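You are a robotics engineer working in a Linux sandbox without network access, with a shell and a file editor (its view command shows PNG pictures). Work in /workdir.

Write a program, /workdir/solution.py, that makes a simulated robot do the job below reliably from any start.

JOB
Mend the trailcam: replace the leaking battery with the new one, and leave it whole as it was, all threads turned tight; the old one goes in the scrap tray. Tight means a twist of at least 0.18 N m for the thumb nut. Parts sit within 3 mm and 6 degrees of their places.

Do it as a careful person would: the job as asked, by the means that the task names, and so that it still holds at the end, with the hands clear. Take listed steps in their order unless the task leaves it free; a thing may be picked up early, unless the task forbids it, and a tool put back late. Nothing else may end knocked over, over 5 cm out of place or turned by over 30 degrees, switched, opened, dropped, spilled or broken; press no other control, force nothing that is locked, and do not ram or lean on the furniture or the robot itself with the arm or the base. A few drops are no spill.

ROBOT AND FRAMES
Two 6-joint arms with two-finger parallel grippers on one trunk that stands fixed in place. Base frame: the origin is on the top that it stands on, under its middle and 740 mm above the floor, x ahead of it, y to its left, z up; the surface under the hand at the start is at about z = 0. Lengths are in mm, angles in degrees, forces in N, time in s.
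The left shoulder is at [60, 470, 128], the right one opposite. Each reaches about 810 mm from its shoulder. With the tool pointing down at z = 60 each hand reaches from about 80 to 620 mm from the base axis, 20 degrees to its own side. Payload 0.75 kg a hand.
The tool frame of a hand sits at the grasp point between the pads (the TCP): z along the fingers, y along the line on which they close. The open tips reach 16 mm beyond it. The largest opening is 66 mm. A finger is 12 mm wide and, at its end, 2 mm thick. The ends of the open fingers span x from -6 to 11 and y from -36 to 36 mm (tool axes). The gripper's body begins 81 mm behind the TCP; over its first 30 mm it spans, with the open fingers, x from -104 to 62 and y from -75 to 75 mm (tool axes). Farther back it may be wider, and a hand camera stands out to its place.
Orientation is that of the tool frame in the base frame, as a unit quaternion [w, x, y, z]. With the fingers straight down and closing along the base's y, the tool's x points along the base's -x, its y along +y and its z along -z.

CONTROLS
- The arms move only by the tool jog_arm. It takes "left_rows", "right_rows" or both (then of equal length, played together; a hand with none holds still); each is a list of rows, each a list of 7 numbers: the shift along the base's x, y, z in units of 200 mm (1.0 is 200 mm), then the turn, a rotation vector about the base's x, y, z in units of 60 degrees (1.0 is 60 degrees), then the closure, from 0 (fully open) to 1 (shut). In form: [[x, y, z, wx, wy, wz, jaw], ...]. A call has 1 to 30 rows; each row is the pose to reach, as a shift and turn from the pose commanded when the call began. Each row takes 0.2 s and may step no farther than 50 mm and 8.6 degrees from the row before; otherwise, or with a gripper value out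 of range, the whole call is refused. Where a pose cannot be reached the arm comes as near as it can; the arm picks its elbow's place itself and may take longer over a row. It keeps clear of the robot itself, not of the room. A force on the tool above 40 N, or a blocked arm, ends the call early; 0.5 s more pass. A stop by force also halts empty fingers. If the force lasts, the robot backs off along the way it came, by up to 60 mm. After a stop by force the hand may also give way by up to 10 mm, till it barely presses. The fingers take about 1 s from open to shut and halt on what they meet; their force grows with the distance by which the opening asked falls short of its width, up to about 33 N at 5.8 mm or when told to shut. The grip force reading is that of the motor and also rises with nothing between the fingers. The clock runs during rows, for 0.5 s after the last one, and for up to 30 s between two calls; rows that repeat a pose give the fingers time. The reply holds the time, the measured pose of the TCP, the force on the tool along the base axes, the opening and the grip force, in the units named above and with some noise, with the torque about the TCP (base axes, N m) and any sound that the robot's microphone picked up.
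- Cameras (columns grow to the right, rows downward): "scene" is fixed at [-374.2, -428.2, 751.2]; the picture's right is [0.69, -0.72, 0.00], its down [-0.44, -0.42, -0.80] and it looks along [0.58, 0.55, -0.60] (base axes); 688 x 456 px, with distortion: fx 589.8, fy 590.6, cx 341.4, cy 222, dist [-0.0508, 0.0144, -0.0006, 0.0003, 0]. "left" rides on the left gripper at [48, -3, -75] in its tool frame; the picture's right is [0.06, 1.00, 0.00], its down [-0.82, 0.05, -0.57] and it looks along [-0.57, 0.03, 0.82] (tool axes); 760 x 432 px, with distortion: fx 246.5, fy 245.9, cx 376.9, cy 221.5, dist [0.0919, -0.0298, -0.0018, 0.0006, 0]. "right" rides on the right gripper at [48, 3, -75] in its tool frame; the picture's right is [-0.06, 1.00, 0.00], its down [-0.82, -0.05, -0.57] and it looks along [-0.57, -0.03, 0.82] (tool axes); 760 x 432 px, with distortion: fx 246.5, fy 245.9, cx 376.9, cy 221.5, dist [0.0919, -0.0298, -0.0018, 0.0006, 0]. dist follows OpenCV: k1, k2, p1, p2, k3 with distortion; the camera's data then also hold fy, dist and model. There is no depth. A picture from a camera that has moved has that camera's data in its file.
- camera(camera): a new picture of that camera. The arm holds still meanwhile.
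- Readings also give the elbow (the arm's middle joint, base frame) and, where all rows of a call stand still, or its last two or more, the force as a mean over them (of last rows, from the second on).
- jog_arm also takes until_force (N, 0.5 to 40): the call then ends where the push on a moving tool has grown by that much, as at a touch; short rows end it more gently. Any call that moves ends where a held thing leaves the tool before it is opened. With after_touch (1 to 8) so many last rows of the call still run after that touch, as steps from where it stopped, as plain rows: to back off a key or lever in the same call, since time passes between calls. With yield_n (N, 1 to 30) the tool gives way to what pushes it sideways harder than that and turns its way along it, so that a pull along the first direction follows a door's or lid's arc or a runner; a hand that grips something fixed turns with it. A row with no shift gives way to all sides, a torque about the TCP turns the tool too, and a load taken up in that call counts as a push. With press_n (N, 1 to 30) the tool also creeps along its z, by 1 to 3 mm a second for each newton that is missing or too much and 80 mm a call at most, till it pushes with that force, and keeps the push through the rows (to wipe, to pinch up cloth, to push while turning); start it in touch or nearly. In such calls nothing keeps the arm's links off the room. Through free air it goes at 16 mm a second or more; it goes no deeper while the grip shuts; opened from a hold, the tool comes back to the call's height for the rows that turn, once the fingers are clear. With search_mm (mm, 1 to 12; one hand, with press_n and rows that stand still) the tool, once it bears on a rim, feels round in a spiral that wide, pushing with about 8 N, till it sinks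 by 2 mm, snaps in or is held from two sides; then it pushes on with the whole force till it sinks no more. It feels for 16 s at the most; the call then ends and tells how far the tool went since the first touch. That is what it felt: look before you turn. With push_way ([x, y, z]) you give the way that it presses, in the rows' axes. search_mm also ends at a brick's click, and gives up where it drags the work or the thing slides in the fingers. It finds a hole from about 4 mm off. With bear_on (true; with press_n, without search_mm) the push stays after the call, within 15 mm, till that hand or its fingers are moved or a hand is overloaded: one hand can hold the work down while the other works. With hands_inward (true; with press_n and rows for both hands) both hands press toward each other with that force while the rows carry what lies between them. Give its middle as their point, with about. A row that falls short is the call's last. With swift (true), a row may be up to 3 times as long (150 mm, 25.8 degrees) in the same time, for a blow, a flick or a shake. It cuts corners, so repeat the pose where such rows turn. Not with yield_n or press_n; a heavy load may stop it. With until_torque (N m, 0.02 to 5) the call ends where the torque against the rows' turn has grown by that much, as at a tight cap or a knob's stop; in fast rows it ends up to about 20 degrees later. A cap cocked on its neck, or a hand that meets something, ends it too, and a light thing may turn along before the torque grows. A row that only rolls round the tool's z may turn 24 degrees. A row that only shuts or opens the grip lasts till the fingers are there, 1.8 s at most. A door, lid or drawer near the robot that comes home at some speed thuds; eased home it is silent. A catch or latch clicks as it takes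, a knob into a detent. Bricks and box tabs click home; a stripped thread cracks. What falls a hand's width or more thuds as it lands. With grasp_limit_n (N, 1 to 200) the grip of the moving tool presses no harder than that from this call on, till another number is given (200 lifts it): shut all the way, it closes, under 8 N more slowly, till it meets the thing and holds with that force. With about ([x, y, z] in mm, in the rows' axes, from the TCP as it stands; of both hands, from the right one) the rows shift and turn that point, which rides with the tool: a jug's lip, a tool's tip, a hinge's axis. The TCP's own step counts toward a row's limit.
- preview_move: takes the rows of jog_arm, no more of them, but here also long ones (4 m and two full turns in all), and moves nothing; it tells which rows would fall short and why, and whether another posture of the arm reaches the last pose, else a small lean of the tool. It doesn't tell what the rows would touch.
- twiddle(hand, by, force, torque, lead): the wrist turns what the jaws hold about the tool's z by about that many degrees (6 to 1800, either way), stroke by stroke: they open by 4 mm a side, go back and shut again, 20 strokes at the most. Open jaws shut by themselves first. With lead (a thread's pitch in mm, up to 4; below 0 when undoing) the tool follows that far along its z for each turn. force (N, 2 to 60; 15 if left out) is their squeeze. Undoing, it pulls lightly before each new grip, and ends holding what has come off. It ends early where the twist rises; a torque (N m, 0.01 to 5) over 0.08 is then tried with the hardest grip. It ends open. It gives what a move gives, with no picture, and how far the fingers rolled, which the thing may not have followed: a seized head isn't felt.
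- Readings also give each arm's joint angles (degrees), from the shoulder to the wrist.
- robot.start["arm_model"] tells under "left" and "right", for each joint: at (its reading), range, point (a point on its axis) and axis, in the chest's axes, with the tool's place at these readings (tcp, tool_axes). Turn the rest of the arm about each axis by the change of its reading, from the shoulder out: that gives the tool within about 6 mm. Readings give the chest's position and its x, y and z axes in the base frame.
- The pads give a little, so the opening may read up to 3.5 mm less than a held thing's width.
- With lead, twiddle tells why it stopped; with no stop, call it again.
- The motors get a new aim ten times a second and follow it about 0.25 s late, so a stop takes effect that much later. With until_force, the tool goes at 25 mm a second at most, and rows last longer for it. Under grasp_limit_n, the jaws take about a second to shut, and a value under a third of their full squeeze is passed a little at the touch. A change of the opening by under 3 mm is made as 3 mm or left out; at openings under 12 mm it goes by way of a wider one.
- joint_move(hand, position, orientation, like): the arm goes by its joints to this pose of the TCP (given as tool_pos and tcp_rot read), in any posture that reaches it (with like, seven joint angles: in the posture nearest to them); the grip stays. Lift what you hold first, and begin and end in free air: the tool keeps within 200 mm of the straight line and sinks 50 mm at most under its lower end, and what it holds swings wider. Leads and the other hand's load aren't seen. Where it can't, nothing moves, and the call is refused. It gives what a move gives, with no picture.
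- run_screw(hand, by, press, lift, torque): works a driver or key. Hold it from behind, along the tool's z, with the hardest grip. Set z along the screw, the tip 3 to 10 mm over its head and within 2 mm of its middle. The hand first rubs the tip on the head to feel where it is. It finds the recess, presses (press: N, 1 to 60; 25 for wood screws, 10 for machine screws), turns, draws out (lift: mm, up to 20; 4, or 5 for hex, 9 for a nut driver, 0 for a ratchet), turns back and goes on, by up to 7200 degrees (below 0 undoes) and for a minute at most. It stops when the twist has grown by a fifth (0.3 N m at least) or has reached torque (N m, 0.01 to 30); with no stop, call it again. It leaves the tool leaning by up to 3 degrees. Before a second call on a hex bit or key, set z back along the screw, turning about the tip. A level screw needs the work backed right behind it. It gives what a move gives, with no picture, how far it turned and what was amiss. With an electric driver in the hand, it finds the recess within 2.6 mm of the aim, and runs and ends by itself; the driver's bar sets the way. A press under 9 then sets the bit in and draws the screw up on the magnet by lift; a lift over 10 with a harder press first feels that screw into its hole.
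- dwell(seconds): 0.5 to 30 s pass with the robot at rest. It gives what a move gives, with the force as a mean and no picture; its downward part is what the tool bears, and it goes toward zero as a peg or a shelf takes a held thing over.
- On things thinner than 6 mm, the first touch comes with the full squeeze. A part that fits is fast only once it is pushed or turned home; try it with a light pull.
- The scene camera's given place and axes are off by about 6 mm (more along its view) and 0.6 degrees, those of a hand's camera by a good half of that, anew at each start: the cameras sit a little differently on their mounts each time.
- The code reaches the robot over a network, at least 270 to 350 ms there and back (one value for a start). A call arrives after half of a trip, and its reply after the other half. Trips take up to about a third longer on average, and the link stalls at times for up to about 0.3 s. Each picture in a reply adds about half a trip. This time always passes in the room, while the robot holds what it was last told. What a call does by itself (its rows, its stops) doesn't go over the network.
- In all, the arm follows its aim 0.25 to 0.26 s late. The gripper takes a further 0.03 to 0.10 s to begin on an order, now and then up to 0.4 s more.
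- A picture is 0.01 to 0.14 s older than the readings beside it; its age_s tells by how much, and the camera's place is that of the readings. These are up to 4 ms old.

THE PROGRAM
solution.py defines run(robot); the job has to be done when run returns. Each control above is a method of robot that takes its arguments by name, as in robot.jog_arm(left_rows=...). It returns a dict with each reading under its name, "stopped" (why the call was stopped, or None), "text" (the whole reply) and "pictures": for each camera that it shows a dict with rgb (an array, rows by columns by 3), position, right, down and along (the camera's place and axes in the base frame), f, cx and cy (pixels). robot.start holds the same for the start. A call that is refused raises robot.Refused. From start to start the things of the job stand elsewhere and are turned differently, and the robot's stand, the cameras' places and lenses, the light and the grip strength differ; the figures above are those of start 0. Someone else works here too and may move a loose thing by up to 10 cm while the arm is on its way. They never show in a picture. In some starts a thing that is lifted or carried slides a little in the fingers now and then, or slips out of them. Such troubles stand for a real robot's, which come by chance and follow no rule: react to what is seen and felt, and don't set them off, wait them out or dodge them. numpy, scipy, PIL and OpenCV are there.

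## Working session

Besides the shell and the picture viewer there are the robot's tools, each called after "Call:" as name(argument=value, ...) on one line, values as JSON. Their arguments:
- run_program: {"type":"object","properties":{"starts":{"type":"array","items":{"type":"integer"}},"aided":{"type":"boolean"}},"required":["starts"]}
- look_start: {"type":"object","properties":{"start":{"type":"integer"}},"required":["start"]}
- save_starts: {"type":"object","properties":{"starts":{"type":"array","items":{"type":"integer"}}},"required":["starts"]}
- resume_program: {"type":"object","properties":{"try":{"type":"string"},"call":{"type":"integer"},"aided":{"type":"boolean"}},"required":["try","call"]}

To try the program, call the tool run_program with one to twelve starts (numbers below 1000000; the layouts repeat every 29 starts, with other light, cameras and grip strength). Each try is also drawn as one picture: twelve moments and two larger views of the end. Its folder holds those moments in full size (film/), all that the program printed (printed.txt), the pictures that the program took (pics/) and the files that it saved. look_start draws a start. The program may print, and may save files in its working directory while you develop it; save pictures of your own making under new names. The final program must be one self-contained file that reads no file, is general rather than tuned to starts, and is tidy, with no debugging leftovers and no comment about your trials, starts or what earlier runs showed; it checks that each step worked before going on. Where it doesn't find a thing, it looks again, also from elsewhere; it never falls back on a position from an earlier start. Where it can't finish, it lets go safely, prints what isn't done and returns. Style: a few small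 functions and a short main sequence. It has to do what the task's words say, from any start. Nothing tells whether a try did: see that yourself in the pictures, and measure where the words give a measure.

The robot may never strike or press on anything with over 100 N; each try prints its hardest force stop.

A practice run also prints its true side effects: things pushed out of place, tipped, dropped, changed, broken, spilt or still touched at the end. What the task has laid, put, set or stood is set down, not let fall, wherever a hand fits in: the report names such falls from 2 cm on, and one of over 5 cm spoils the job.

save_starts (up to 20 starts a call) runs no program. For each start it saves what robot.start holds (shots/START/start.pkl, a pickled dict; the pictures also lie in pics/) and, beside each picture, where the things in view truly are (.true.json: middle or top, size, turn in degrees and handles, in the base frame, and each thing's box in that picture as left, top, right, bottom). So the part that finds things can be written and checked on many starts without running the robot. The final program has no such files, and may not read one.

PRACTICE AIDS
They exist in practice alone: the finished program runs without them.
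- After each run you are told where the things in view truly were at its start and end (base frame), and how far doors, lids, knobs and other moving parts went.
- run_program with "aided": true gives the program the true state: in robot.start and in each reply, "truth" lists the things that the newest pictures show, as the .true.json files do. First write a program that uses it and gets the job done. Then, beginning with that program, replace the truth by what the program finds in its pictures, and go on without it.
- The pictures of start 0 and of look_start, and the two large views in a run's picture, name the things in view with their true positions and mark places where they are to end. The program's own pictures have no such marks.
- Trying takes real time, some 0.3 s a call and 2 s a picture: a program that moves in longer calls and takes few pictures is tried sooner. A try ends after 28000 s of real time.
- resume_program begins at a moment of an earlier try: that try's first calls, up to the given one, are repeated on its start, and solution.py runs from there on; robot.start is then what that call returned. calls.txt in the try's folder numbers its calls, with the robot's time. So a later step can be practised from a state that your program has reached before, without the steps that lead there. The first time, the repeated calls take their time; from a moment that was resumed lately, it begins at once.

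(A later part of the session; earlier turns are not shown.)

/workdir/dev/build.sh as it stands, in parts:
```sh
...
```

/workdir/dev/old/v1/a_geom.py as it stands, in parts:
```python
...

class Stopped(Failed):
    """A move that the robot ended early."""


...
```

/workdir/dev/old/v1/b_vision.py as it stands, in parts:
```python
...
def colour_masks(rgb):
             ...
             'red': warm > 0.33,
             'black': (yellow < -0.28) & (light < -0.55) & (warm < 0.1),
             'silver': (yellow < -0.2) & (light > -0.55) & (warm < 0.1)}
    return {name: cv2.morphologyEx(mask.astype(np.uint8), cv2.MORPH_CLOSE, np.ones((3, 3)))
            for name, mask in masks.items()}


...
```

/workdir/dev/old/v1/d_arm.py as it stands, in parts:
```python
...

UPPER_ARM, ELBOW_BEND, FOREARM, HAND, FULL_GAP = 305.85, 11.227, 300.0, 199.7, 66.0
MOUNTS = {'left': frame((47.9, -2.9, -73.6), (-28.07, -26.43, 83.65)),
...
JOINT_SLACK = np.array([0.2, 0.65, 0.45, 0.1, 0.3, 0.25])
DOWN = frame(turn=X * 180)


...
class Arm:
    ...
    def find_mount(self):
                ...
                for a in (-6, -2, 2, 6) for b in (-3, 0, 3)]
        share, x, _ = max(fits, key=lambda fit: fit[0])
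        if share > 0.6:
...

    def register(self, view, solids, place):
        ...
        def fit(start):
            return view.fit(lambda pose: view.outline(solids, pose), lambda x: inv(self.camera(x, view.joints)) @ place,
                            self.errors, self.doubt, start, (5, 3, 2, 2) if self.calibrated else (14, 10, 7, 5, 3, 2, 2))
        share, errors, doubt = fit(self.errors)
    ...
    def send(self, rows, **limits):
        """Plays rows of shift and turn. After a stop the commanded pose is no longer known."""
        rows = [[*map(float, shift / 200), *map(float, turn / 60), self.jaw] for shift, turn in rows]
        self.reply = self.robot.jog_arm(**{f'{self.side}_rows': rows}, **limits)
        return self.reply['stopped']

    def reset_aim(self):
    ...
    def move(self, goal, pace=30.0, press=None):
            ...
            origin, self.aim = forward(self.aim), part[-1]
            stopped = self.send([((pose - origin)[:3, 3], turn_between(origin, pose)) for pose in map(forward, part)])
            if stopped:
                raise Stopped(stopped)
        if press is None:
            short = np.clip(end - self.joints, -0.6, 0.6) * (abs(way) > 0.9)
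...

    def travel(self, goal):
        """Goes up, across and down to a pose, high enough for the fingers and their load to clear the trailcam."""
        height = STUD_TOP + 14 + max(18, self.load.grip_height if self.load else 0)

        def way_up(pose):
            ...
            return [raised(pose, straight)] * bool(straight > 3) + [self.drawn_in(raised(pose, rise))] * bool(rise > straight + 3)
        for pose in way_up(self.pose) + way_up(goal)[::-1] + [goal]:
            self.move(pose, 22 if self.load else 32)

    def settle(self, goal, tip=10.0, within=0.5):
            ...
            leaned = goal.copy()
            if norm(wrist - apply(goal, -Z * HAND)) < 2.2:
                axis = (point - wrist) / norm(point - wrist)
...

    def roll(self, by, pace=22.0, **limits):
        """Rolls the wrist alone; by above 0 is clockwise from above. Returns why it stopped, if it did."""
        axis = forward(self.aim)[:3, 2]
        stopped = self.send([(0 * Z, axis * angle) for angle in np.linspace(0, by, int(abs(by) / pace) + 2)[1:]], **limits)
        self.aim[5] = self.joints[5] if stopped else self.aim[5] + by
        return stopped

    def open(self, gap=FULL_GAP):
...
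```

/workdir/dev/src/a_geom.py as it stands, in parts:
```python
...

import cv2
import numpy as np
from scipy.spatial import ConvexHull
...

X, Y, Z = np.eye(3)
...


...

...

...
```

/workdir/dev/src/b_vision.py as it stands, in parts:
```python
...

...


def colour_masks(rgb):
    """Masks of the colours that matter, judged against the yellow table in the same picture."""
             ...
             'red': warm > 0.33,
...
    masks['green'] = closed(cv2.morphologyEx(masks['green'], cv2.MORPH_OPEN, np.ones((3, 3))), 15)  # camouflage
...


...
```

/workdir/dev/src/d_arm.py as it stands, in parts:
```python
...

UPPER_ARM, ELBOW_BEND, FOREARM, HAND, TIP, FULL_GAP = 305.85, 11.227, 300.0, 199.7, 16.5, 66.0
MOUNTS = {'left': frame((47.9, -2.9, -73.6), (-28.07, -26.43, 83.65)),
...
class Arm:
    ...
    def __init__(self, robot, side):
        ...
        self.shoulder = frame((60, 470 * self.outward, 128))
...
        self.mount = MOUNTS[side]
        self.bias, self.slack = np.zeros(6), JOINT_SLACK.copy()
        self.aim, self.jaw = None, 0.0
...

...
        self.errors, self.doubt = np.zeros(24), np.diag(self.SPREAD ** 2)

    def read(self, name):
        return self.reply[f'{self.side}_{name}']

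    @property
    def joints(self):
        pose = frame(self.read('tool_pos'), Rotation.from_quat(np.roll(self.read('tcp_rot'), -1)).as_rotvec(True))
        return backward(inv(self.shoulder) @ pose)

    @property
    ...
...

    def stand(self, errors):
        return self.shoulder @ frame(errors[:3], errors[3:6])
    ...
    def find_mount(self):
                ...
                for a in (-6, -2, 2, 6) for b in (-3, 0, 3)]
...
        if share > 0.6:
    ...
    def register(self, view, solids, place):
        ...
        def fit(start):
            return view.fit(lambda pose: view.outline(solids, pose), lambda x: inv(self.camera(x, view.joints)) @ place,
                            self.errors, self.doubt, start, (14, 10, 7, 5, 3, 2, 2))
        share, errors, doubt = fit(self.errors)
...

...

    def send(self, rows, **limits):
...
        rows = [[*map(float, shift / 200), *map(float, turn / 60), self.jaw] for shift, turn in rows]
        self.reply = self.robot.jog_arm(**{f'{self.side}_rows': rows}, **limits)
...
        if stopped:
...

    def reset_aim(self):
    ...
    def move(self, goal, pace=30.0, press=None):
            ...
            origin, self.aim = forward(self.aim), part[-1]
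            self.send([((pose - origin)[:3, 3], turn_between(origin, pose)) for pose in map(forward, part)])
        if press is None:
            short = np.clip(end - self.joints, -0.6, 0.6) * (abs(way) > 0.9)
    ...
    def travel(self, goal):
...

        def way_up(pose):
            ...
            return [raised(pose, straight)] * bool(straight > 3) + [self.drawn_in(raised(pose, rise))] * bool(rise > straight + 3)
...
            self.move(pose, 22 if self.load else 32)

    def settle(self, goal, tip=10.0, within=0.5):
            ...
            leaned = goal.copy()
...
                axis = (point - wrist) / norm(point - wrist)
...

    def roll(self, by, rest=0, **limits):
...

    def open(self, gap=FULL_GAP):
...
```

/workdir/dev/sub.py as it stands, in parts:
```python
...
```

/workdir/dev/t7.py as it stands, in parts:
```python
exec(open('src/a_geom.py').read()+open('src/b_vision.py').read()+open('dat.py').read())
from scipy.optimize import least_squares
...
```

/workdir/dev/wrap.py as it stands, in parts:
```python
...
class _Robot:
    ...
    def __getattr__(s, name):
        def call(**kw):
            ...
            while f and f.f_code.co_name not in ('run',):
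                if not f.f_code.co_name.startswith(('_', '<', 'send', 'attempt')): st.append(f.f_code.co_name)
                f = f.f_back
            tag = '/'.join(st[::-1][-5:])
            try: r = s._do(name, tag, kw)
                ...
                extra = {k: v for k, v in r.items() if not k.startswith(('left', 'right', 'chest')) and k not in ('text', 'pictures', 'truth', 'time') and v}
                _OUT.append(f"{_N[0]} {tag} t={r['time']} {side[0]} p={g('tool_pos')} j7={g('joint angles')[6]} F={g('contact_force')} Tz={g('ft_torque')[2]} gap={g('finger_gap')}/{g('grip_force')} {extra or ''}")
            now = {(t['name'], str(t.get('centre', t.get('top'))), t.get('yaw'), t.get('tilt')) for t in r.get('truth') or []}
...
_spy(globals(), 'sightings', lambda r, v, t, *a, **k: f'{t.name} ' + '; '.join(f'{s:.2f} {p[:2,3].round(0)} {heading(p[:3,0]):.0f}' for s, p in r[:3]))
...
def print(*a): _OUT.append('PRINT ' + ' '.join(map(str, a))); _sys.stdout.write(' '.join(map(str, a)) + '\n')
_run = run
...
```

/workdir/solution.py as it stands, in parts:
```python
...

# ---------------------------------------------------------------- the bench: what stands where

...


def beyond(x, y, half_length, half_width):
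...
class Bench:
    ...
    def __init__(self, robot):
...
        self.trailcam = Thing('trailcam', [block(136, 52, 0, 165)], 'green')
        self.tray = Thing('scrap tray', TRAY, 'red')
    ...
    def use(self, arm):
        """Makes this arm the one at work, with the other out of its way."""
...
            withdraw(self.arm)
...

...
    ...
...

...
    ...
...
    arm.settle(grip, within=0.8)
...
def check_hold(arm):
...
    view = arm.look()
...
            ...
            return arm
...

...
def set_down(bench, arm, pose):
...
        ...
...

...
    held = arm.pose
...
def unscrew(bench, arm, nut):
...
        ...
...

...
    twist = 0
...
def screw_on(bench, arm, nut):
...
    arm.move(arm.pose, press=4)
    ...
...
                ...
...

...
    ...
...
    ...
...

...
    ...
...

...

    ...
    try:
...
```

View /workdir/pics/a.png

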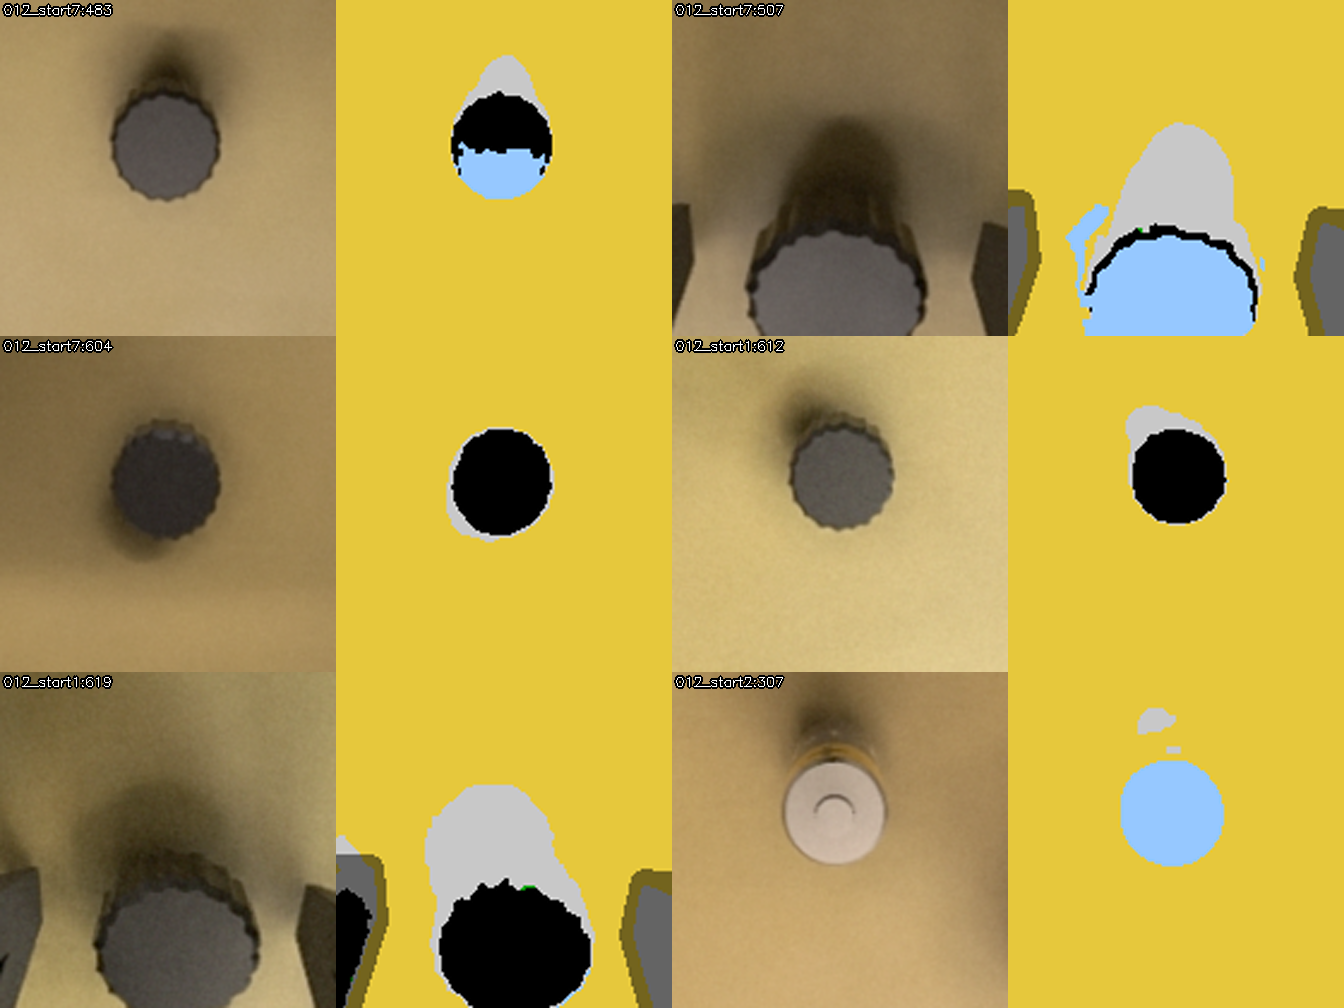

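```bash
cd /workdir/dev; python3 - <<'E'
from sub import sub
sub('src/b_vision.py','''             'black': (yellow < -0.28) & (light < -0.55) & (warm < 0.1),
             'silver': (yellow < -0.2) & (light > -0.55) & (warm < 0.1)}
    return {name: cv2.morphologyEx(mask.astype(np.uint8), cv2.MORPH_CLOSE, np.ones((3, 3)))
            for name, mask in masks.items()}
''','''             'grey': (yellow < -0.22) & (warm < 0.1)}
    masks = {name: closed(mask, 3) for name, mask in masks.items()}
    masks['green'] = closed(cv2.morphologyEx(masks['green'], cv2.MORPH_OPEN, np.ones((4, 4)), anchor=(1, 1)), 15)  # camouflage
    return masks
'''.replace("np.ones((4, 4)), anchor=(1, 1))","np.ones((3, 3)))"))
sub('src/b_vision.py','''def colour_masks(rgb):''','''def closed(mask, size):
    """The mask with its gaps of up to this size filled."""
    return cv2.morphologyEx(np.uint8(mask), cv2.MORPH_CLOSE, np.ones((size, size)))


def colour_masks(rgb):''')
E
cat > src/c_things.py <<'E'
# ---------------------------------------------------------------- the things

STUD_TOP, TRAY_FLOOR = 177, 4
BODY = [block(150, 90, 0, 3), block(133, 51.3, 3, 94), block(136, 52, 94, 125)]
NUT = [drum(13.15, 6, 16.7), drum(8, 0, 6)]
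COVER = [block(136, 52, 0, 40)]
BAR = [block(60, 14, 4.5, 12.5), block(126, 18, 0, 4.5)]
CELL = [drum(13, 0, 48), drum(4, 48, 50)]
TRAY = [drum(8, 0, 25, [(x, y) for x in (-47, 47) for y in (-34.5, 34.5)])]


class Thing:
    """Its frame is at the middle of its foot, x along its length. pose: where it stands on the table, if known."""

    def __init__(self, name, solids, colour):
        self.name, self.solids, self.colour, self.pose = name, solids, colour, None
        self.length, self.width, self.height = np.ptp(np.vstack([solid.corners for solid in solids]), axis=0)
        self.round = self.length < 1.1 * self.width
        top = solids[0].corners[:, 2].max()
        self.patch = [drum(self.width / 2, top - 2, top)] if self.round else solids  # what shows its colour


class Part(Thing):
    """A thing that belongs at place (x, z) on the trailcam. It is held across its first solid, at grip_height.

    Heights over its place: from entry on it is clear of the trailcam; under home it is past all that could hold
    it up; rise is where it now sits, None while it is off.
    """

    def __init__(self, name, solids, colour, place, grip_height, entry, home, rise=0):
        super().__init__(name, solids, colour)
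        self.place, self.entry, self.home, self.rise = upright(place[0], 0, place[1]), entry, home, rise
        self.grip_height, self.grip_width = grip_height, np.ptp(solids[0].corners[:, 1])
        self.grip = frame(Z * grip_height) @ DOWN


def thumb_nut(x):
    return Part('thumb nut', NUT, 'grey', (x, 165), grip_height=20, entry=12, home=8.7)


def battery(name, x, rise=0):
    return Part(name, CELL, 'grey', (x, 97), grip_height=53.5, entry=50, home=10, rise=rise)


def climb(view, thing, pose):
    """Moves a guess of a thing's pose uphill in likeness."""
    best = view.likeness(thing, pose)
    ways = np.array([(1, 0, 0, 0), (0, 1, 0, 0)] + [(0, 0, 0, 1)] * (not thing.round))
    for stride in (16, 8, 8, 4, 2, 12, 6, 3, 1.5, 1):
        for way in np.vstack([ways, -ways]):
            score = view.likeness(thing, pose @ upright(*stride * way))
            if score > best:
                best, pose = score, pose @ upright(*stride * way)
    return best, pose


def sightings(view, thing):
    """Poses at which the picture seems to show the thing standing on the table, with their likeness, the best first."""
    patches = cv2.morphologyEx(view.colours[thing.colour] & view.clear, cv2.MORPH_OPEN, np.ones((3, 3)))
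    _, _, stats, middles = cv2.connectedComponentsWithStats(patches)
    found = []
    for area, middle in zip(stats[1:, 4], middles[1:]):
        x, y, _ = at = view.point(middle, thing.patch[0].corners[:, 2].mean())
        size = area * (norm(at - view.pose[:3, 3]) / view.focal[0]) ** 2 / (thing.length * thing.width)
        if -100 < x < 650 and abs(y) < 700 and size > 0.2:
            guesses = [upright(x, y, 0, yaw) for yaw in range(0, 1 if thing.round else 180, 15)]
            guesses.sort(key=lambda pose: -view.likeness(thing, pose))
            found.append(max((climb(view, thing, pose) for pose in guesses[:3]), key=itemgetter(0)))
    return sorted(found, key=itemgetter(0), reverse=True)


def measure(view, thing, pose, spread, drops=(0,)):
    """The thing's pose by its outline, sought near this pose and so far below; unchanged if no outline fits."""
    def posed(x):
        return pose @ frame(x[:3] + Z * (thing.height - 6), x[3:]) @ frame(-Z * (thing.height - 6))
    fits = [view.fit(lambda to_camera: view.outline(thing.solids, to_camera), lambda x: inv(view.pose) @ posed(x),
                     np.zeros(6), np.diag(np.square(spread)), np.array([0, 0, -drop, 0, 0, 0.0])) for drop in drops]
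    share, x, _ = max(fits, key=lambda fit: fit[0] - 0.01 * norm(fit[1]))
    return posed(x) if share > 0.65 else pose


E
python3 - <<'E'
from sub import sub
sub('src/a_geom.py','import cv2\n','from operator import itemgetter\n\nimport cv2\n')
sub('src/a_geom.py','''class Stopped(Failed):
    """A move that the robot ended early."""''','''class Mishap(Failed):
    """A step that went wrong and can be tried again."""''')
sub('src/a_geom.py','X, Y, Z = np.eye(3)\n','X, Y, Z = np.eye(3)\nDOWN = np.diag([1.0, -1, -1, 1])  # turns an upright frame into that of a hand with its fingers down\n')
sub('src/d_arm.py','DOWN = frame(turn=X * 180)\n','')
sub('src/d_arm.py','HAND, FULL_GAP = 305.85, 11.227, 300.0, 199.7, 66.0','HAND, TIP, FULL_GAP = 305.85, 11.227, 300.0, 199.7, 16.5, 66.0')
sub('src/d_arm.py','share, x, _ = max(fits, key=lambda fit: fit[0])','share, x, _ = max(fits, key=itemgetter(0))')
sub('src/d_arm.py','''        """Plays rows of shift and turn. After a stop the commanded pose is no longer known."""
        rows = [[*map(float, shift / 200), *map(float, turn / 60), self.jaw] for shift, turn in rows]
        self.reply = self.robot.jog_arm(**{f'{self.side}_rows': rows}, **limits)
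        return self.reply['stopped']
''','''        """Plays rows of shift and turn. Returns whether they ended at the torque asked."""
        rows = [[*map(float, shift / 200), *map(float, turn / 60), self.jaw] for shift, turn in rows]
        self.reply = self.robot.jog_arm(**{f'{self.side}_rows': rows}, **limits)
        stopped = self.reply['stopped']
        if stopped:
            self.aim = self.joints
            if 'torque' not in stopped:
                raise Mishap(stopped)
        return bool(stopped)
''')
sub('src/d_arm.py','''            stopped = self.send([((pose - origin)[:3, 3], turn_between(origin, pose)) for pose in map(forward, part)])
            if stopped:
                raise Stopped(stopped)
''','''            self.send([((pose - origin)[:3, 3], turn_between(origin, pose)) for pose in map(forward, part)])
''')
sub('src/d_arm.py','''        """Goes up, across and down to a pose, high enough for the fingers and their load to clear the trailcam."""
        height = STUD_TOP + 14 + max(18, self.load.grip_height if self.load else 0)
''','''        """Goes to a pose; unless it is close by, high enough for the fingers and their load to clear the trailcam."""
        height = STUD_TOP + 18 + (self.load.grip_height if self.load else TIP)
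''')
sub('src/d_arm.py','''        for pose in way_up(self.pose) + way_up(goal)[::-1] + [goal]:
''','''        close = norm((goal - self.pose)[:2, 3]) < 38 and norm(turn_between(self.pose, goal)) < 12
        for pose in [goal] if close else way_up(self.pose) + way_up(goal)[::-1] + [goal]:
''')
sub('src/d_arm.py',"if norm(wrist - apply(goal, -Z * HAND)) < 2.2:","if norm((wrist - apply(goal, -Z * HAND)) * (1, 1, 1.8)) < 2.3:")
sub('src/d_arm.py','''        """Rolls the wrist alone; by above 0 is clockwise from above. Returns why it stopped, if it did."""
        axis = forward(self.aim)[:3, 2]
        stopped = self.send([(0 * Z, axis * angle) for angle in np.linspace(0, by, int(abs(by) / pace) + 2)[1:]], **limits)
        self.aim[5] = self.joints[5] if stopped else self.aim[5] + by
        return stopped
''','''        """Rolls the wrist alone, clockwise from above, and rests. Returns whether it ended at the torque asked."""
        axis, angles = forward(self.aim)[:3, 2], np.linspace(0, by, int(abs(by) / 21) + 2)[1:]
        self.aim[5] += by
        return self.send([(0 * Z, axis * angle) for angle in [*angles, *[by] * rest]], **limits)
''')
sub('src/d_arm.py',"def roll(self, by, pace=22.0, **limits)","def roll(self, by, rest=0, **limits)")
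E
cat > src/e_bench.py <<'E'
# ---------------------------------------------------------------- the bench: what stands where

def beyond(x, y, half_length, half_width):
    """Distance from a rectangle about the origin; below 0 inside it."""
    dx, dy = abs(x) - half_length, abs(y) - half_width
    return np.hypot(np.maximum(dx, 0), np.maximum(dy, 0)) + np.minimum(np.maximum(dx, dy), 0)


def distance(thing, pose, points):
    """Level distance of points from the thing's footprint."""
    x, y, _ = apply(inv(pose), points).T
    return np.hypot(x, y) - thing.width / 2 if thing.round else beyond(x, y, thing.length / 2, thing.width / 2)


def hand_room(grip, gap, tops):
    """Level distance from the hand at this pose to the nearest of the tops that are high enough to touch it."""
    x, y, z = apply(inv(grip), tops).T
    body = beyond(x + 21, y, 83, 75)[z < -55]
    fingers = beyond(x, y, 20, np.minimum(gap / 2 + 12 - 0.45 * z, 75))[z < 19]
    return np.r_[body, fingers, 100].min()


def turned_for(arm, part, pose, tops):
    """The part's pose, turned to give the arm its handiest grip, and the room round the hand; None if out of reach."""
    poses = [pose @ upright(0, 0, 0, yaw) for yaw in range(0, 360, 10 if part.round else 180)]
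    options = [(pose, hand_room(pose @ part.grip, part.grip_width + 20, tops))
               for pose in poses if arm.reaches(raised(pose @ part.grip, 65))]
    return max(options, default=(None, -np.inf),
               key=lambda option: min(option[1], 20) - 0.02 * part.round * abs(arm.solve(option[0] @ part.grip)[5]))


class Bench:
    """The two arms, the nearer one first, and what is known of the things."""

    GRID = np.stack(np.meshgrid(np.arange(-100, 700, 6.0), np.arange(-700, 700, 6.0), 0), -1)
    SQUARES = GRID.reshape(-1, 3)

    def __init__(self, robot):
        self.robot, self.arms, self.arm = robot, [Arm(robot, 'left'), Arm(robot, 'right')], None
        self.trailcam = Thing('trailcam', [block(136, 52, 0, 165)], 'green')
        self.tray = Thing('scrap tray', TRAY, 'red')
        self.nuts = [thumb_nut(56), thumb_nut(-56)]
        self.cover = Part('cover', COVER, 'green', (0, 125), grip_height=35, entry=52, home=2.2)
        self.bar = Part('contact bar', BAR, 'red', (0, 147), grip_height=22.7, entry=30, home=8)
        self.cells = [battery('battery', -30), battery('leaking battery', 0), battery('battery', 30)]
        self.new_cell = battery('new battery', 0, rise=None)
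        self.parts = [*self.nuts, self.cover, self.bar, *self.cells, self.new_cell]
        self.bare = np.zeros(len(self.SQUARES), bool)

    def seat(self, part):
        return self.trailcam.pose @ part.place

    def assembly(self):
        """The solids of the trailcam as it now is."""
        return BODY + [Solid(apply(raised(part.place, part.rise), solid.corners))
                       for part in self.parts if part.rise is not None for solid in part.solids]

    def standing(self, but):
        return [thing for thing in (self.trailcam, self.tray, *self.parts) if thing.pose is not None and thing is not but]

    def note_place(self, thing, pose):
        """Records where a thing stands; the table close round it hides nothing else."""
        thing.pose = pose
        self.bare |= distance(thing, pose, self.SQUARES) < 12 + thing.height / 5

    def tops(self, but):
        """Points on top of all that stands on the table, but for one thing. What was never seen bare counts as tall."""
        bare = closed(self.bare.reshape(self.GRID.shape[:2]), 5).ravel() & (norm(self.SQUARES) > TRUNK_RADIUS)
        return np.vstack([self.SQUARES[bare == 0] + Z * 270]
                         + [self.SQUARES[distance(thing, thing.pose, self.SQUARES) < 3] + Z * thing.height
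                            for thing in self.standing(but)])

    def free_spot(self, part, arms):
        """A pose on the bare table, near the trailcam, where each of these arms has room to get at the part."""
        tops, spots = self.tops(part), []
        for at in self.GRID[::4, ::4].reshape(-1, 3):
            reach = [norm((at - arm.shoulder[:3, 3])[:2]) for arm in arms]
            if at[0] > 40 and 230 < min(reach) and max(reach) < 545:
                near = tops[norm((tops - at)[:, :2]) < 200]
                for yaw in range(0, 1 if part.round else 360, 30):
                    pose = upright(*at, yaw)
                    gaps = np.r_[distance(part, pose, near), 100]
                    if gaps.min() > 25 and all(part.round or abs(arm.solve(pose @ part.grip)[5]) < 110 for arm in arms):
                        cost = (0.5 * norm(at - self.trailcam.pose[:3, 3]) + 2 * max(max(reach) - 440, 0)
                                - 4 * min(gaps.min(), 60) - 2 * np.r_[gaps[:-1][near[:, 2] > 100], 130].min())
                        spots.append((cost, pose, near))
        for room in (25, 8):
            for _, pose, near in sorted(spots, key=itemgetter(0))[:400]:
                if all(turned_for(arm, part, pose, near)[1] > room for arm in arms):
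                    return pose
        raise Failed(f'there is no free place for the {part.name}')

    def use(self, arm):
        """Makes this arm the one at work, with the other out of its way."""
        if self.arm not in (None, arm):
            withdraw(self.arm)
        self.arm = arm
        if not arm.calibrated:
            survey(self, arm)
        return arm


def withdraw(arm):
    arm.travel(arm.drawn_in(raised(arm.pose, LOOKOUT_HEIGHT - arm.pose[2, 3])))
    arm.move(arm.facing((270, 420 * arm.outward, LOOKOUT_HEIGHT), 0))


# ---------------------------------------------------------------- finding things

def look_round(arm, x, y):
    """Pictures to all sides from above this place."""
    views = []
    for roll in (-144, -72, 0, 72, 144):
        arm.travel(arm.drawn_in(arm.facing((x, y, LOOKOUT_HEIGHT), roll)))
        views.append(arm.look())
    return views


def lock_on(bench, arm, views, solids):
    """Gives the arm its first fix on the trailcam, by the best sighting that its outline bears out."""
    shape = Thing('trailcam', [block(136, 52, 0, 125 if bench.cover.rise is None else 165)], 'green')
    seen = [(*sighting, view) for view in views for sighting in sightings(view, shape)[:2]]
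    for _, pose, view in sorted(seen, key=itemgetter(0), reverse=True)[:5]:
        known = pose if bench.trailcam.pose is None else bench.trailcam.pose
        arm.errors[:3] = (known - pose)[:3, 3]
        if norm(arm.errors[:3]) < 90 and arm.register(view, solids, known):
            return known
    arm.errors[:3] = 0
    return None


def survey(bench, arm):
    """Finds the trailcam, learns the arm's errors from it, and notes the bare table, the tray and the new battery."""
    solids = bench.assembly()
    arm.forget_errors()
    arm.open()
    mounted = arm.find_mount()
    for x, y in LOOKOUTS:
        views = look_round(arm, x, y * arm.outward)
        mounted = arm.find_mount() or mounted
        pose = lock_on(bench, arm, views, solids) if mounted else None
        if pose is not None:
            break
    else:
        raise Failed('the trailcam was not found')
    fixes = sum(arm.register(view, solids, pose) for view in views)
    for roll in (140, 80, 25, -25, -80, -140):
        arm.travel(arm.drawn_in(arm.facing(apply(pose, Z * 220), roll) @ frame(X * 60, Y * 4 * np.sign(roll))))
        views.append(arm.look())
        fixes += arm.register(views[-1], solids, pose)
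    if fixes < 6:
        raise Mishap('the pictures of the trailcam disagree')
    arm.calibrated = True
    if bench.trailcam.pose is None:
        bench.note_place(bench.trailcam, arm.anchor() @ pose)
    for view in views:
        view.pose = arm.camera(arm.errors, view.joints)
        bench.bare |= view.shows('table', bench.SQUARES)
    for thing in (bench.tray, bench.new_cell):
        if thing.pose is None and bench.cover.rise == 0 and bench.new_cell.rise is None:
            spot(bench, thing, views)


def spot(bench, thing, views):
    """Notes where these pictures show the thing standing. Returns whether they do."""
    found = []
    for view in views:
        for _, pose in sightings(view, thing):
            eye, top = view.pose[:3, 3], apply(pose, Z * thing.height)
            behind = [(other, eye + (top - eye) * (eye[2] - other.height) / (eye[2] - top[2]))
                      for other in bench.standing(thing) if other.colour == thing.colour]
            if all(distance(other, other.pose, at) > 5 for other, at in behind + [(o, top) for o in bench.standing(thing)]):
                score = np.mean(sorted(other.likeness(thing, pose) for other in views)[-2:])
                last = view.pose if thing.pose is None else thing.pose
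                found += [(score - norm((pose - last)[:2, 3]) / 1000, pose)] * bool(score > 0.5)
    if found:
        pose = max(found, key=itemgetter(0))[1]
        reversed_ = thing.pose is not None and pose[:3, 0] @ thing.pose[:3, 0] < 0
        bench.note_place(thing, pose @ upright(0, 0, 0, 180 * reversed_))
    return bool(found)


def search(bench, thing):
    """Looks for a thing from above where it was, then from elsewhere."""
    arms = [bench.arm] if bench.arm.load else bench.arms
    places = [] if thing.pose is None else [(bench.arm, max(thing.pose[0, 3], 130), thing.pose[1, 3])]
    for arm, x, y in places + [(arm, x, y * arm.outward) for arm in arms for x, y in LOOKOUTS]:
        if spot(bench, thing, look_round(bench.use(arm), x, y)):
            return
    raise Failed(f'the {thing.name} was not found')


def hover(bench, arm, thing):
    """Brings the hand over a thing on the table, following it if it has been moved.

    Returns the pose at which to take it, or to set the hand's load on it; None if this arm can't get there.
    """
    part = arm.load or thing
    for _ in range(5):
        pose, room = turned_for(bench.use(arm), part, thing.pose, bench.tops(thing))
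        if room < 2:
            return None
        arm.travel(arm.drawn_in(raised(pose @ part.grip, 100) @ frame(X * 20)))
        view = arm.look()
        if not spot(bench, thing, [view]):
            search(bench, thing)
        elif norm((thing.pose - pose)[:2, 3]) < 15 and (part.round or norm(turn_between(thing.pose, pose)) < 10):
            exact = measure(view, thing, thing.pose, [4, 4, 1, 0.3, 0.3, 0.01] if thing.round else [6, 4, 2, 0.3, 0.3, 4])
            return upright(*exact[:3, 3], heading((pose if part.round else exact)[:, 0]))
    raise Failed(f'the {thing.name} was not found')


def check_leak(bench):
    """Makes sure that the crusted, greenish battery is the middle one, which stands plus end up like the new one."""
    arm = bench.use(bench.arms[0])
    for yaw in (90, 0, -90):
        arm.travel(arm.drawn_in(bench.trailcam.pose @ upright(0, 0, 215, yaw) @ DOWN))
        view = arm.look()
        tops = [sample(view.rgb, view.pixels(apply(inv(view.pose) @ bench.seat(cell), drum(8, 47, 48).corners)))
                for cell in bench.cells]
        one, middle, other = np.log(np.median(tops, axis=1) + 6) @ (-0.5, 1, -0.5)
        if middle > max(one, other) + 0.025:
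            return
    raise Failed('the middle battery does not seem to be the leaking one')


E
python3 - <<'E'
from sub import sub
sub('src/e_bench.py','''# ---------------------------------------------------------------- the bench: what stands where
''','''# ---------------------------------------------------------------- the bench: what stands where

TRUNK_RADIUS = 30
LOOKOUTS, LOOKOUT_HEIGHT = ((200, 110), (300, 200), (130, 260)), 325

''')
sub('src/d_arm.py','''        self.errors, self.doubt = np.zeros(24), np.diag(self.SPREAD ** 2)
        self.mount = MOUNTS[side]
''','''        self.forget_errors()
        self.mount = MOUNTS[side]
''')
sub('src/d_arm.py','''    def read(self, name):''','''    def forget_errors(self):
        self.errors, self.doubt = np.zeros(24), np.diag(self.SPREAD ** 2)

    def read(self, name):''')
sub('src/d_arm.py','''    def send(self, rows''','''    def anchor(self):
        """Shifts and turns the frame of all poses so that the arm stands where it should. Returns that change."""
        stand = frame(self.errors[:3], self.errors[3:6])
        level = upright(*self.errors[:2], 0, self.errors[5])
        self.errors[:6] = 0, 0, self.errors[2], *turn_between(np.eye(4), inv(level) @ stand)
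        return self.shoulder @ inv(level) @ inv(self.shoulder)

    def send(self, rows''')
sub('src/d_arm.py',"(5, 3, 2, 2) if self.calibrated else (14, 10, 7, 5, 3, 2, 2)","(14, 10, 7, 5, 3, 2, 2)")
E
cat > src/f_job.py <<'E'
# ---------------------------------------------------------------- taking and putting

def over(part, pose):
    """The hand's pose with the fingertips a little above the part."""
    return raised(pose, part.height + TIP + 7) @ DOWN


def close_on(arm, part, force=200):
    """Shuts the fingers on the part; a little higher if they meet something wider."""
    for _ in range(3):
        gap = arm.shut(force)
        if gap < part.grip_width + 1.5:
            break
        arm.open(part.grip_width + 14)
        arm.move(raised(arm.pose, 1.5))
    if not -4 < gap - part.grip_width < 1.5:
        raise Mishap('the fingers did not close on it')


def grasp(arm, part, pose):
    """From above the part: brings the open fingers down round it and shuts them."""
    grip, above = pose @ part.grip, over(part, pose)
    arm.open(part.grip_width + 20)
    arm.move(raised(arm.settle(above, within=0.8), (grip - above)[2, 3]), 6)
    if (arm.pose - grip)[2, 3] > 5.5:
        raise Mishap('the fingers came down on something')
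    arm.settle(grip, within=0.8)
    close_on(arm, part)


def lift(arm, part, pose, by):
    """Lifts the gripped part, which is at this pose."""
    arm.load, arm.hold = part, inv(arm.pose) @ pose
    part.pose = part.rise = None
    arm.move(raised(arm.pose, by), 4, 0)


def check_hold(arm):
    """Measures how the load now lies in the fingers."""
    if not arm.holding:
        raise Mishap('it slipped out of the fingers')
    view = arm.look()
    tool = view.pose @ inv(frame(arm.errors[12:15], arm.errors[15:18]) @ arm.mount)
    arm.hold = inv(tool) @ measure(view, arm.load, tool @ arm.hold, [1.5, 0.5, 3, 0.5, 1.5, 0.5], (0, 4, 8))


def let_go(arm, part, play=14):
    """Opens the fingers and lifts them clear of the part."""
    arm.load = None
    arm.open(part.grip_width + play)
    arm.move(raised(arm.pose, part.height - part.grip_height + TIP + 10), 6)


def pick_up(bench, part, arms):
    """Picks the part up from the table with the first of these arms that can get at it, and returns that arm."""
    for arm in arms:
        bench.use(arm).open()
        pose = hover(bench, arm, part)
        if pose is not None:
            arm.travel(raised(over(part, pose), 5))
            if arm.look().likeness(part, pose) < 0.2:
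                raise Mishap('it has been moved')
            grasp(arm, part, pose)
            lift(arm, part, pose, 40)
            check_hold(arm)
            return arm
    raise Failed(f'no hand can get at the {part.name}')


def take(bench, part):
    """Takes the part from wherever it is, and returns the arm that holds it."""
    if part.rise is None:
        return pick_up(bench, part, bench.arms)
    arm = bench.use(bench.arms[0])
    if part in bench.nuts:
        pose = unscrew(bench, arm, part)
    else:
        pose = raised(bench.seat(part), part.rise)
        arm.travel(raised(over(part, pose), 5))
        grasp(arm, part, pose)
    lift(arm, part, pose, part.entry - part.rise + 8)
    return arm


def set_down(bench, arm, pose):
    """Stands the load at this pose, feeling for what bears it."""
    part = arm.load
    arm.travel(raised(pose @ part.grip, 40))
    check_hold(arm)
    goal = pose @ inv(arm.hold)
    arm.move(raised(goal, 9), 8)
    arm.lower(goal, 8)
    arm.move(arm.pose, press=0)
    there = arm.pose @ arm.hold
    bench.note_place(part, upright(*there[:2, 3], 0, heading(there[:, 0])))
    let_go(arm, part)


def put_aside(bench, arm, takers):
    """Stands the load on a free place that these arms can reach."""
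    pose = bench.free_spot(arm.load, takers)
    set_down(bench, arm, turned_for(arm, arm.load, pose, bench.tops(arm.load))[0])


def hand_over(bench, giver):
    """Passes the load to the other arm by way of the table, and returns that arm."""
    part = giver.load
    put_aside(bench, giver, bench.arms)
    return pick_up(bench, part, [arm for arm in bench.arms if arm is not giver])


def insert(arm, seat):
    """Lowers the load onto its seat. Where it is held up, it is lifted a little and tried at the likeliest place left."""
    part = arm.load
    arm.travel(raised(seat @ part.grip, part.entry + 14))
    check_hold(arm)
    offsets = np.stack(np.meshgrid(*[np.arange(-5, 5.1, 0.2)] * 2, 0), -1).reshape(-1, 3)
    chance, left = 1 / (1 + norm(offsets / (1.5, 1, 1)) ** 3), part.entry + 1
    for _ in range(20):
        offset, before = offsets[chance.argmax()], left
        goal = arm.settle(seat @ frame(offset + Z * (left + 3)) @ inv(arm.hold), part.grip_height)
        left = arm.lower(raised(goal, -left - 3), 9)
        if left < part.home:
            return
        reached = (inv(seat) @ arm.pose @ arm.hold)[:3, 3] * (1, 1, 0)
        for tried in (offset, reached):
            chance *= 1 - 0.7 * np.exp(-norm(offsets - tried) ** 2 / 0.8)
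        if left < before - 4:
            chance /= 1 + norm((offsets - reached) / 1.8) ** 4
        arm.move(raised(arm.pose, 3), 3, 0)
    raise Mishap('it does not go in')


def feel(bench, arm, part, start=0):
    """Feels with the shut fingertips, from so far above, whether and how high the part sits on its place."""
    top = raised(bench.seat(part), part.height + TIP) @ DOWN
    arm.travel(raised(top, start + 12))
    arm.shut()
    left = arm.lower(raised(arm.settle(raised(top, start + 6), within=1.5), -start - 6), 8)
    arm.move(raised(top, left + 15), 8, 0)
    part.rise = None if left < -3.5 else 0 if left < 2.3 else left


# ---------------------------------------------------------------- threads

PITCH, THREAD_LENGTH, STROKE = 1.0, 6.0, 300
TWIST_AIM, TWIST_LEAST = 0.29, 0.23  # N m; the job asks for 0.18


def nut_pose(bench, arm, nut, rise, roll):
    """The nut's pose on its stud, turned to suit a wrist at this roll."""
    return arm.facing(apply(bench.seat(nut), Z * rise), roll) @ DOWN


def comes_up(arm):
    """Whether what the hand holds follows a light pull."""
    held = arm.pose
    arm.move(raised(held, 3), press=-6)
    free = (arm.pose - held)[2, 3] > 2.2
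    arm.move(arm.pose if free else held, press=0)
    return free


def regrip(arm, nut, pose, force=200):
    arm.open(nut.width + 12)
    arm.roll(arm.solve(pose @ nut.grip)[5] - arm.joints[5])
    arm.settle(pose @ nut.grip, within=0.8)
    close_on(arm, nut, force)


def unscrew(bench, arm, nut):
    """Turns the nut off its thread, stroke by stroke. Returns its pose in the hand."""
    pose = nut_pose(bench, arm, nut, nut.rise, STROKE / 2)
    arm.travel(raised(over(nut, pose), 5))
    grasp(arm, nut, pose)
    for _ in range(16):
        hold = inv(arm.pose) @ pose
        arm.roll(-STROKE)
        nut.rise = min(nut.rise + PITCH * STROKE / 360, THREAD_LENGTH)
        if comes_up(arm):
            return arm.pose @ hold
        pose = nut_pose(bench, arm, nut, nut.rise, STROKE / 2)
        regrip(arm, nut, pose)
    raise Mishap('it does not come off')


def tighten(arm, friction):
    """Turns the gripped nut on in small steps up to the twist aimed at. Returns the greatest twist that it bore."""
    twist = 0
    for step in range(45):
        arm.roll(1.5, rest=6)
        twist = max(twist, arm.read('ft_torque')[2] - friction)
        if twist > TWIST_AIM or (step > 5 and twist < 0.07):
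            break
    return twist


def screw_on(bench, arm, nut):
    """Runs the nut, which the hand holds on its stud, down with a light grip, and then tightens it."""
    arm.move(arm.pose, press=4)
    arm.roll(STROKE, rest=6, until_torque=0.14)
    friction = [arm.read('ft_torque')[2]]
    if comes_up(arm):
        raise Mishap('it did not catch its thread')
    arm.load, nut.rise = None, THREAD_LENGTH - PITCH
    for stroke in range(14):
        regrip(arm, nut, nut_pose(bench, arm, nut, 1, -STROKE / 2), 20)
        seated = arm.roll(STROKE, rest=6, until_torque=0.14)
        friction.append(arm.read('ft_torque')[2])
        nut.rise = max(nut.rise - PITCH * STROKE / 360, 0)
        if seated or stroke > 8:
            arm.move(arm.pose, press=0)
            regrip(arm, nut, nut_pose(bench, arm, nut, 1, -60))
            if tighten(arm, max(np.median(friction), 0)) > TWIST_LEAST:
                let_go(arm, nut)
                return arm.reset_aim()
    raise Mishap('it does not get tight')


# ---------------------------------------------------------------- the job

def prepare(bench, _):
    """Finds the things, and gives the work to the arm that is nearer to the trailcam."""
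    for arm in bench.arms:
        arm.reset_aim()
    withdraw(bench.arms[1])
    bench.use(bench.arms[0])
    for thing in (bench.tray, bench.new_cell):
        if thing.pose is None:
            search(bench, thing)
    pose = bench.trailcam.pose
    bench.arms.sort(key=lambda arm: norm((arm.shoulder - pose)[:2, 3]))
    if pose[:3, 0] @ (bench.arms[0].shoulder - pose)[:3, 3] < 0:
        bench.trailcam.pose = pose @ upright(0, 0, 0, 180)


def remove(bench, part):
    if part.rise is None:
        return search(bench, part)
    arm = take(bench, part)
    put_aside(bench, arm, [arm])


def scrap(bench, cell):
    if cell.rise == 0:
        check_leak(bench)
    arm = take(bench, cell)
    pose = hover(bench, arm, bench.tray)
    if pose is None:
        arm = hand_over(bench, arm)
        pose = hover(bench, arm, bench.tray)
    if pose is None:
        raise Failed('no hand can get at the scrap tray')
    set_down(bench, arm, raised(pose, TRAY_FLOOR))
    arm.open()
    arm.travel(arm.drawn_in(raised(arm.pose, 75) @ frame(X * 20)))
    stands, cell.pose = cell.pose, None
    if not spot(bench, bench.tray, [arm.look()]):
        search(bench, bench.tray)
    cell.pose = stands
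    if distance(bench.tray, bench.tray.pose, stands[:3, 3]) > -cell.width / 2:
        raise Mishap('it is not in the tray')


def fit(bench, part):
    arm = take(bench, part)
    if arm is not bench.arms[0]:
        arm = hand_over(bench, arm)
    if part in bench.nuts:
        insert(arm, nut_pose(bench, arm, part, 0, -STROKE / 2))
        screw_on(bench, arm, part)
    else:
        insert(arm, bench.seat(part))
        arm.move(arm.pose, press=0)
        part.rise = 0
        let_go(arm, part, 4 if part.round else 14)  # rails run close beside the batteries
    feel(bench, arm, part)
    if part.rise != 0:
        raise Mishap('it does not sit in its place')


def recover(bench):
    """After a mishap: lifts the hand clear, stands what it still holds on the table, and finds what it has lost."""
    arm, part = bench.arm, bench.arm.load
    if arm.holding:
        last = None
    else:
        last, arm.load = part and arm.pose @ arm.hold, None
        arm.open(arm.read('finger_gap') + 5)
    arm.move(arm.drawn_in(raised(arm.pose, 60)), 4, 0)
    arm.reset_aim()
    if arm.load:
        put_aside(bench, arm, [arm])
    elif part:
        if norm((last - bench.seat(part))[:2, 3]) < 8:
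            feel(bench, arm, part, part.entry)
        if part.rise is None:
            part.pose = upright(*last[:2, 3], 0, heading(last[:, 0]))


def attempt(bench, step, part):
    """Does a step, beginning it anew after a mishap."""
    for tried in range(5):
        try:
            if tried:
                recover(bench)
            return step(bench, part)
        except (Mishap, bench.robot.Refused) as mishap:
            print(f'{step.__name__} {part.name}: {mishap}')
    raise Failed(f'the {part.name} could not be handled')


def stand_clear(bench):
    """Lets go of what is still held, on the table if that can be done, and takes the hand away."""
    try:
        if bench.arm.load:
            recover(bench)
    except (Failed, bench.robot.Refused) as trouble:
        print(f'Could not set the part down: {trouble}')
    bench.arm.open(bench.arm.read('finger_gap') + 5)
    withdraw(bench.arm)


def run(robot):
    bench = Bench(robot)
    outer = [*bench.nuts, bench.cover, bench.bar]
    steps = [(prepare, bench.trailcam), *((remove, part) for part in outer),
             (scrap, bench.cells[1]), (fit, bench.new_cell), *((fit, part) for part in reversed(outer))]
    try:
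        while steps:
            attempt(bench, *steps[0])
            steps.pop(0)
        print('The trailcam is mended.')
    except Failed as trouble:
        print(f'Stopped, as {trouble}. Not done:', ', '.join(f'{step.__name__} {part.name}' for step, part in steps))
    stand_clear(bench)
E
python3 - <<'E'
from sub import sub
sub('src/d_arm.py','''    def stand(self, errors):''','''    @property
    def holding(self):
        return self.load is not None and self.read('finger_gap') > self.load.grip_width - 5

    def stand(self, errors):''')
sub('src/e_bench.py','''        self.robot, self.arms, self.arm = robot, [Arm(robot, 'left'), Arm(robot, 'right')], None
''','''        self.robot, self.arms = robot, [Arm(robot, 'left'), Arm(robot, 'right')]
        self.arm = self.arms[0]
''')
sub('src/e_bench.py',"if self.arm not in (None, arm):","if arm is not self.arm:")
sub('wrap.py',"def print(*a)","""_spy(globals(), 'spot', lambda r, b, t, v: f'{t.name} {r} {P(t.pose)}')
_spy(globals(), 'hover', lambda r, b, a, t: f'{a.side} {t.name} {P(r)}')
_spy(globals(), 'feel', lambda r, b, a, t, *k: f'{t.name} rise {t.rise}')
_spy(globals(), 'tighten', lambda r, a, f: f'twist {r:.2f} friction {f:.2f}')
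_spy(globals(), 'check_hold', lambda r, a: f'{a.load.name} {(a.load.grip @ a.hold)[:3, 3]} {turn_between(np.eye(4), a.load.grip @ a.hold)}')
_spy(globals(), 'survey', lambda r, b, a: f'{a.side} {P(b.trailcam.pose)} {a.errors[:18]}')
_spy(View, 'likeness', lambda r, v, t, p: f'{t.name} {r:.2f}' if _sys._getframe(2).f_code.co_name == 'pick_up' else None)
def print(*a)""")
sub('wrap.py',"st[::-1][-4:]","st[::-1][-5:]")
sub('wrap.py',"('_', '<', 'send')","('_', '<', 'send', 'attempt')")
E
./build.sh
```

```text
1227 solution.py
```

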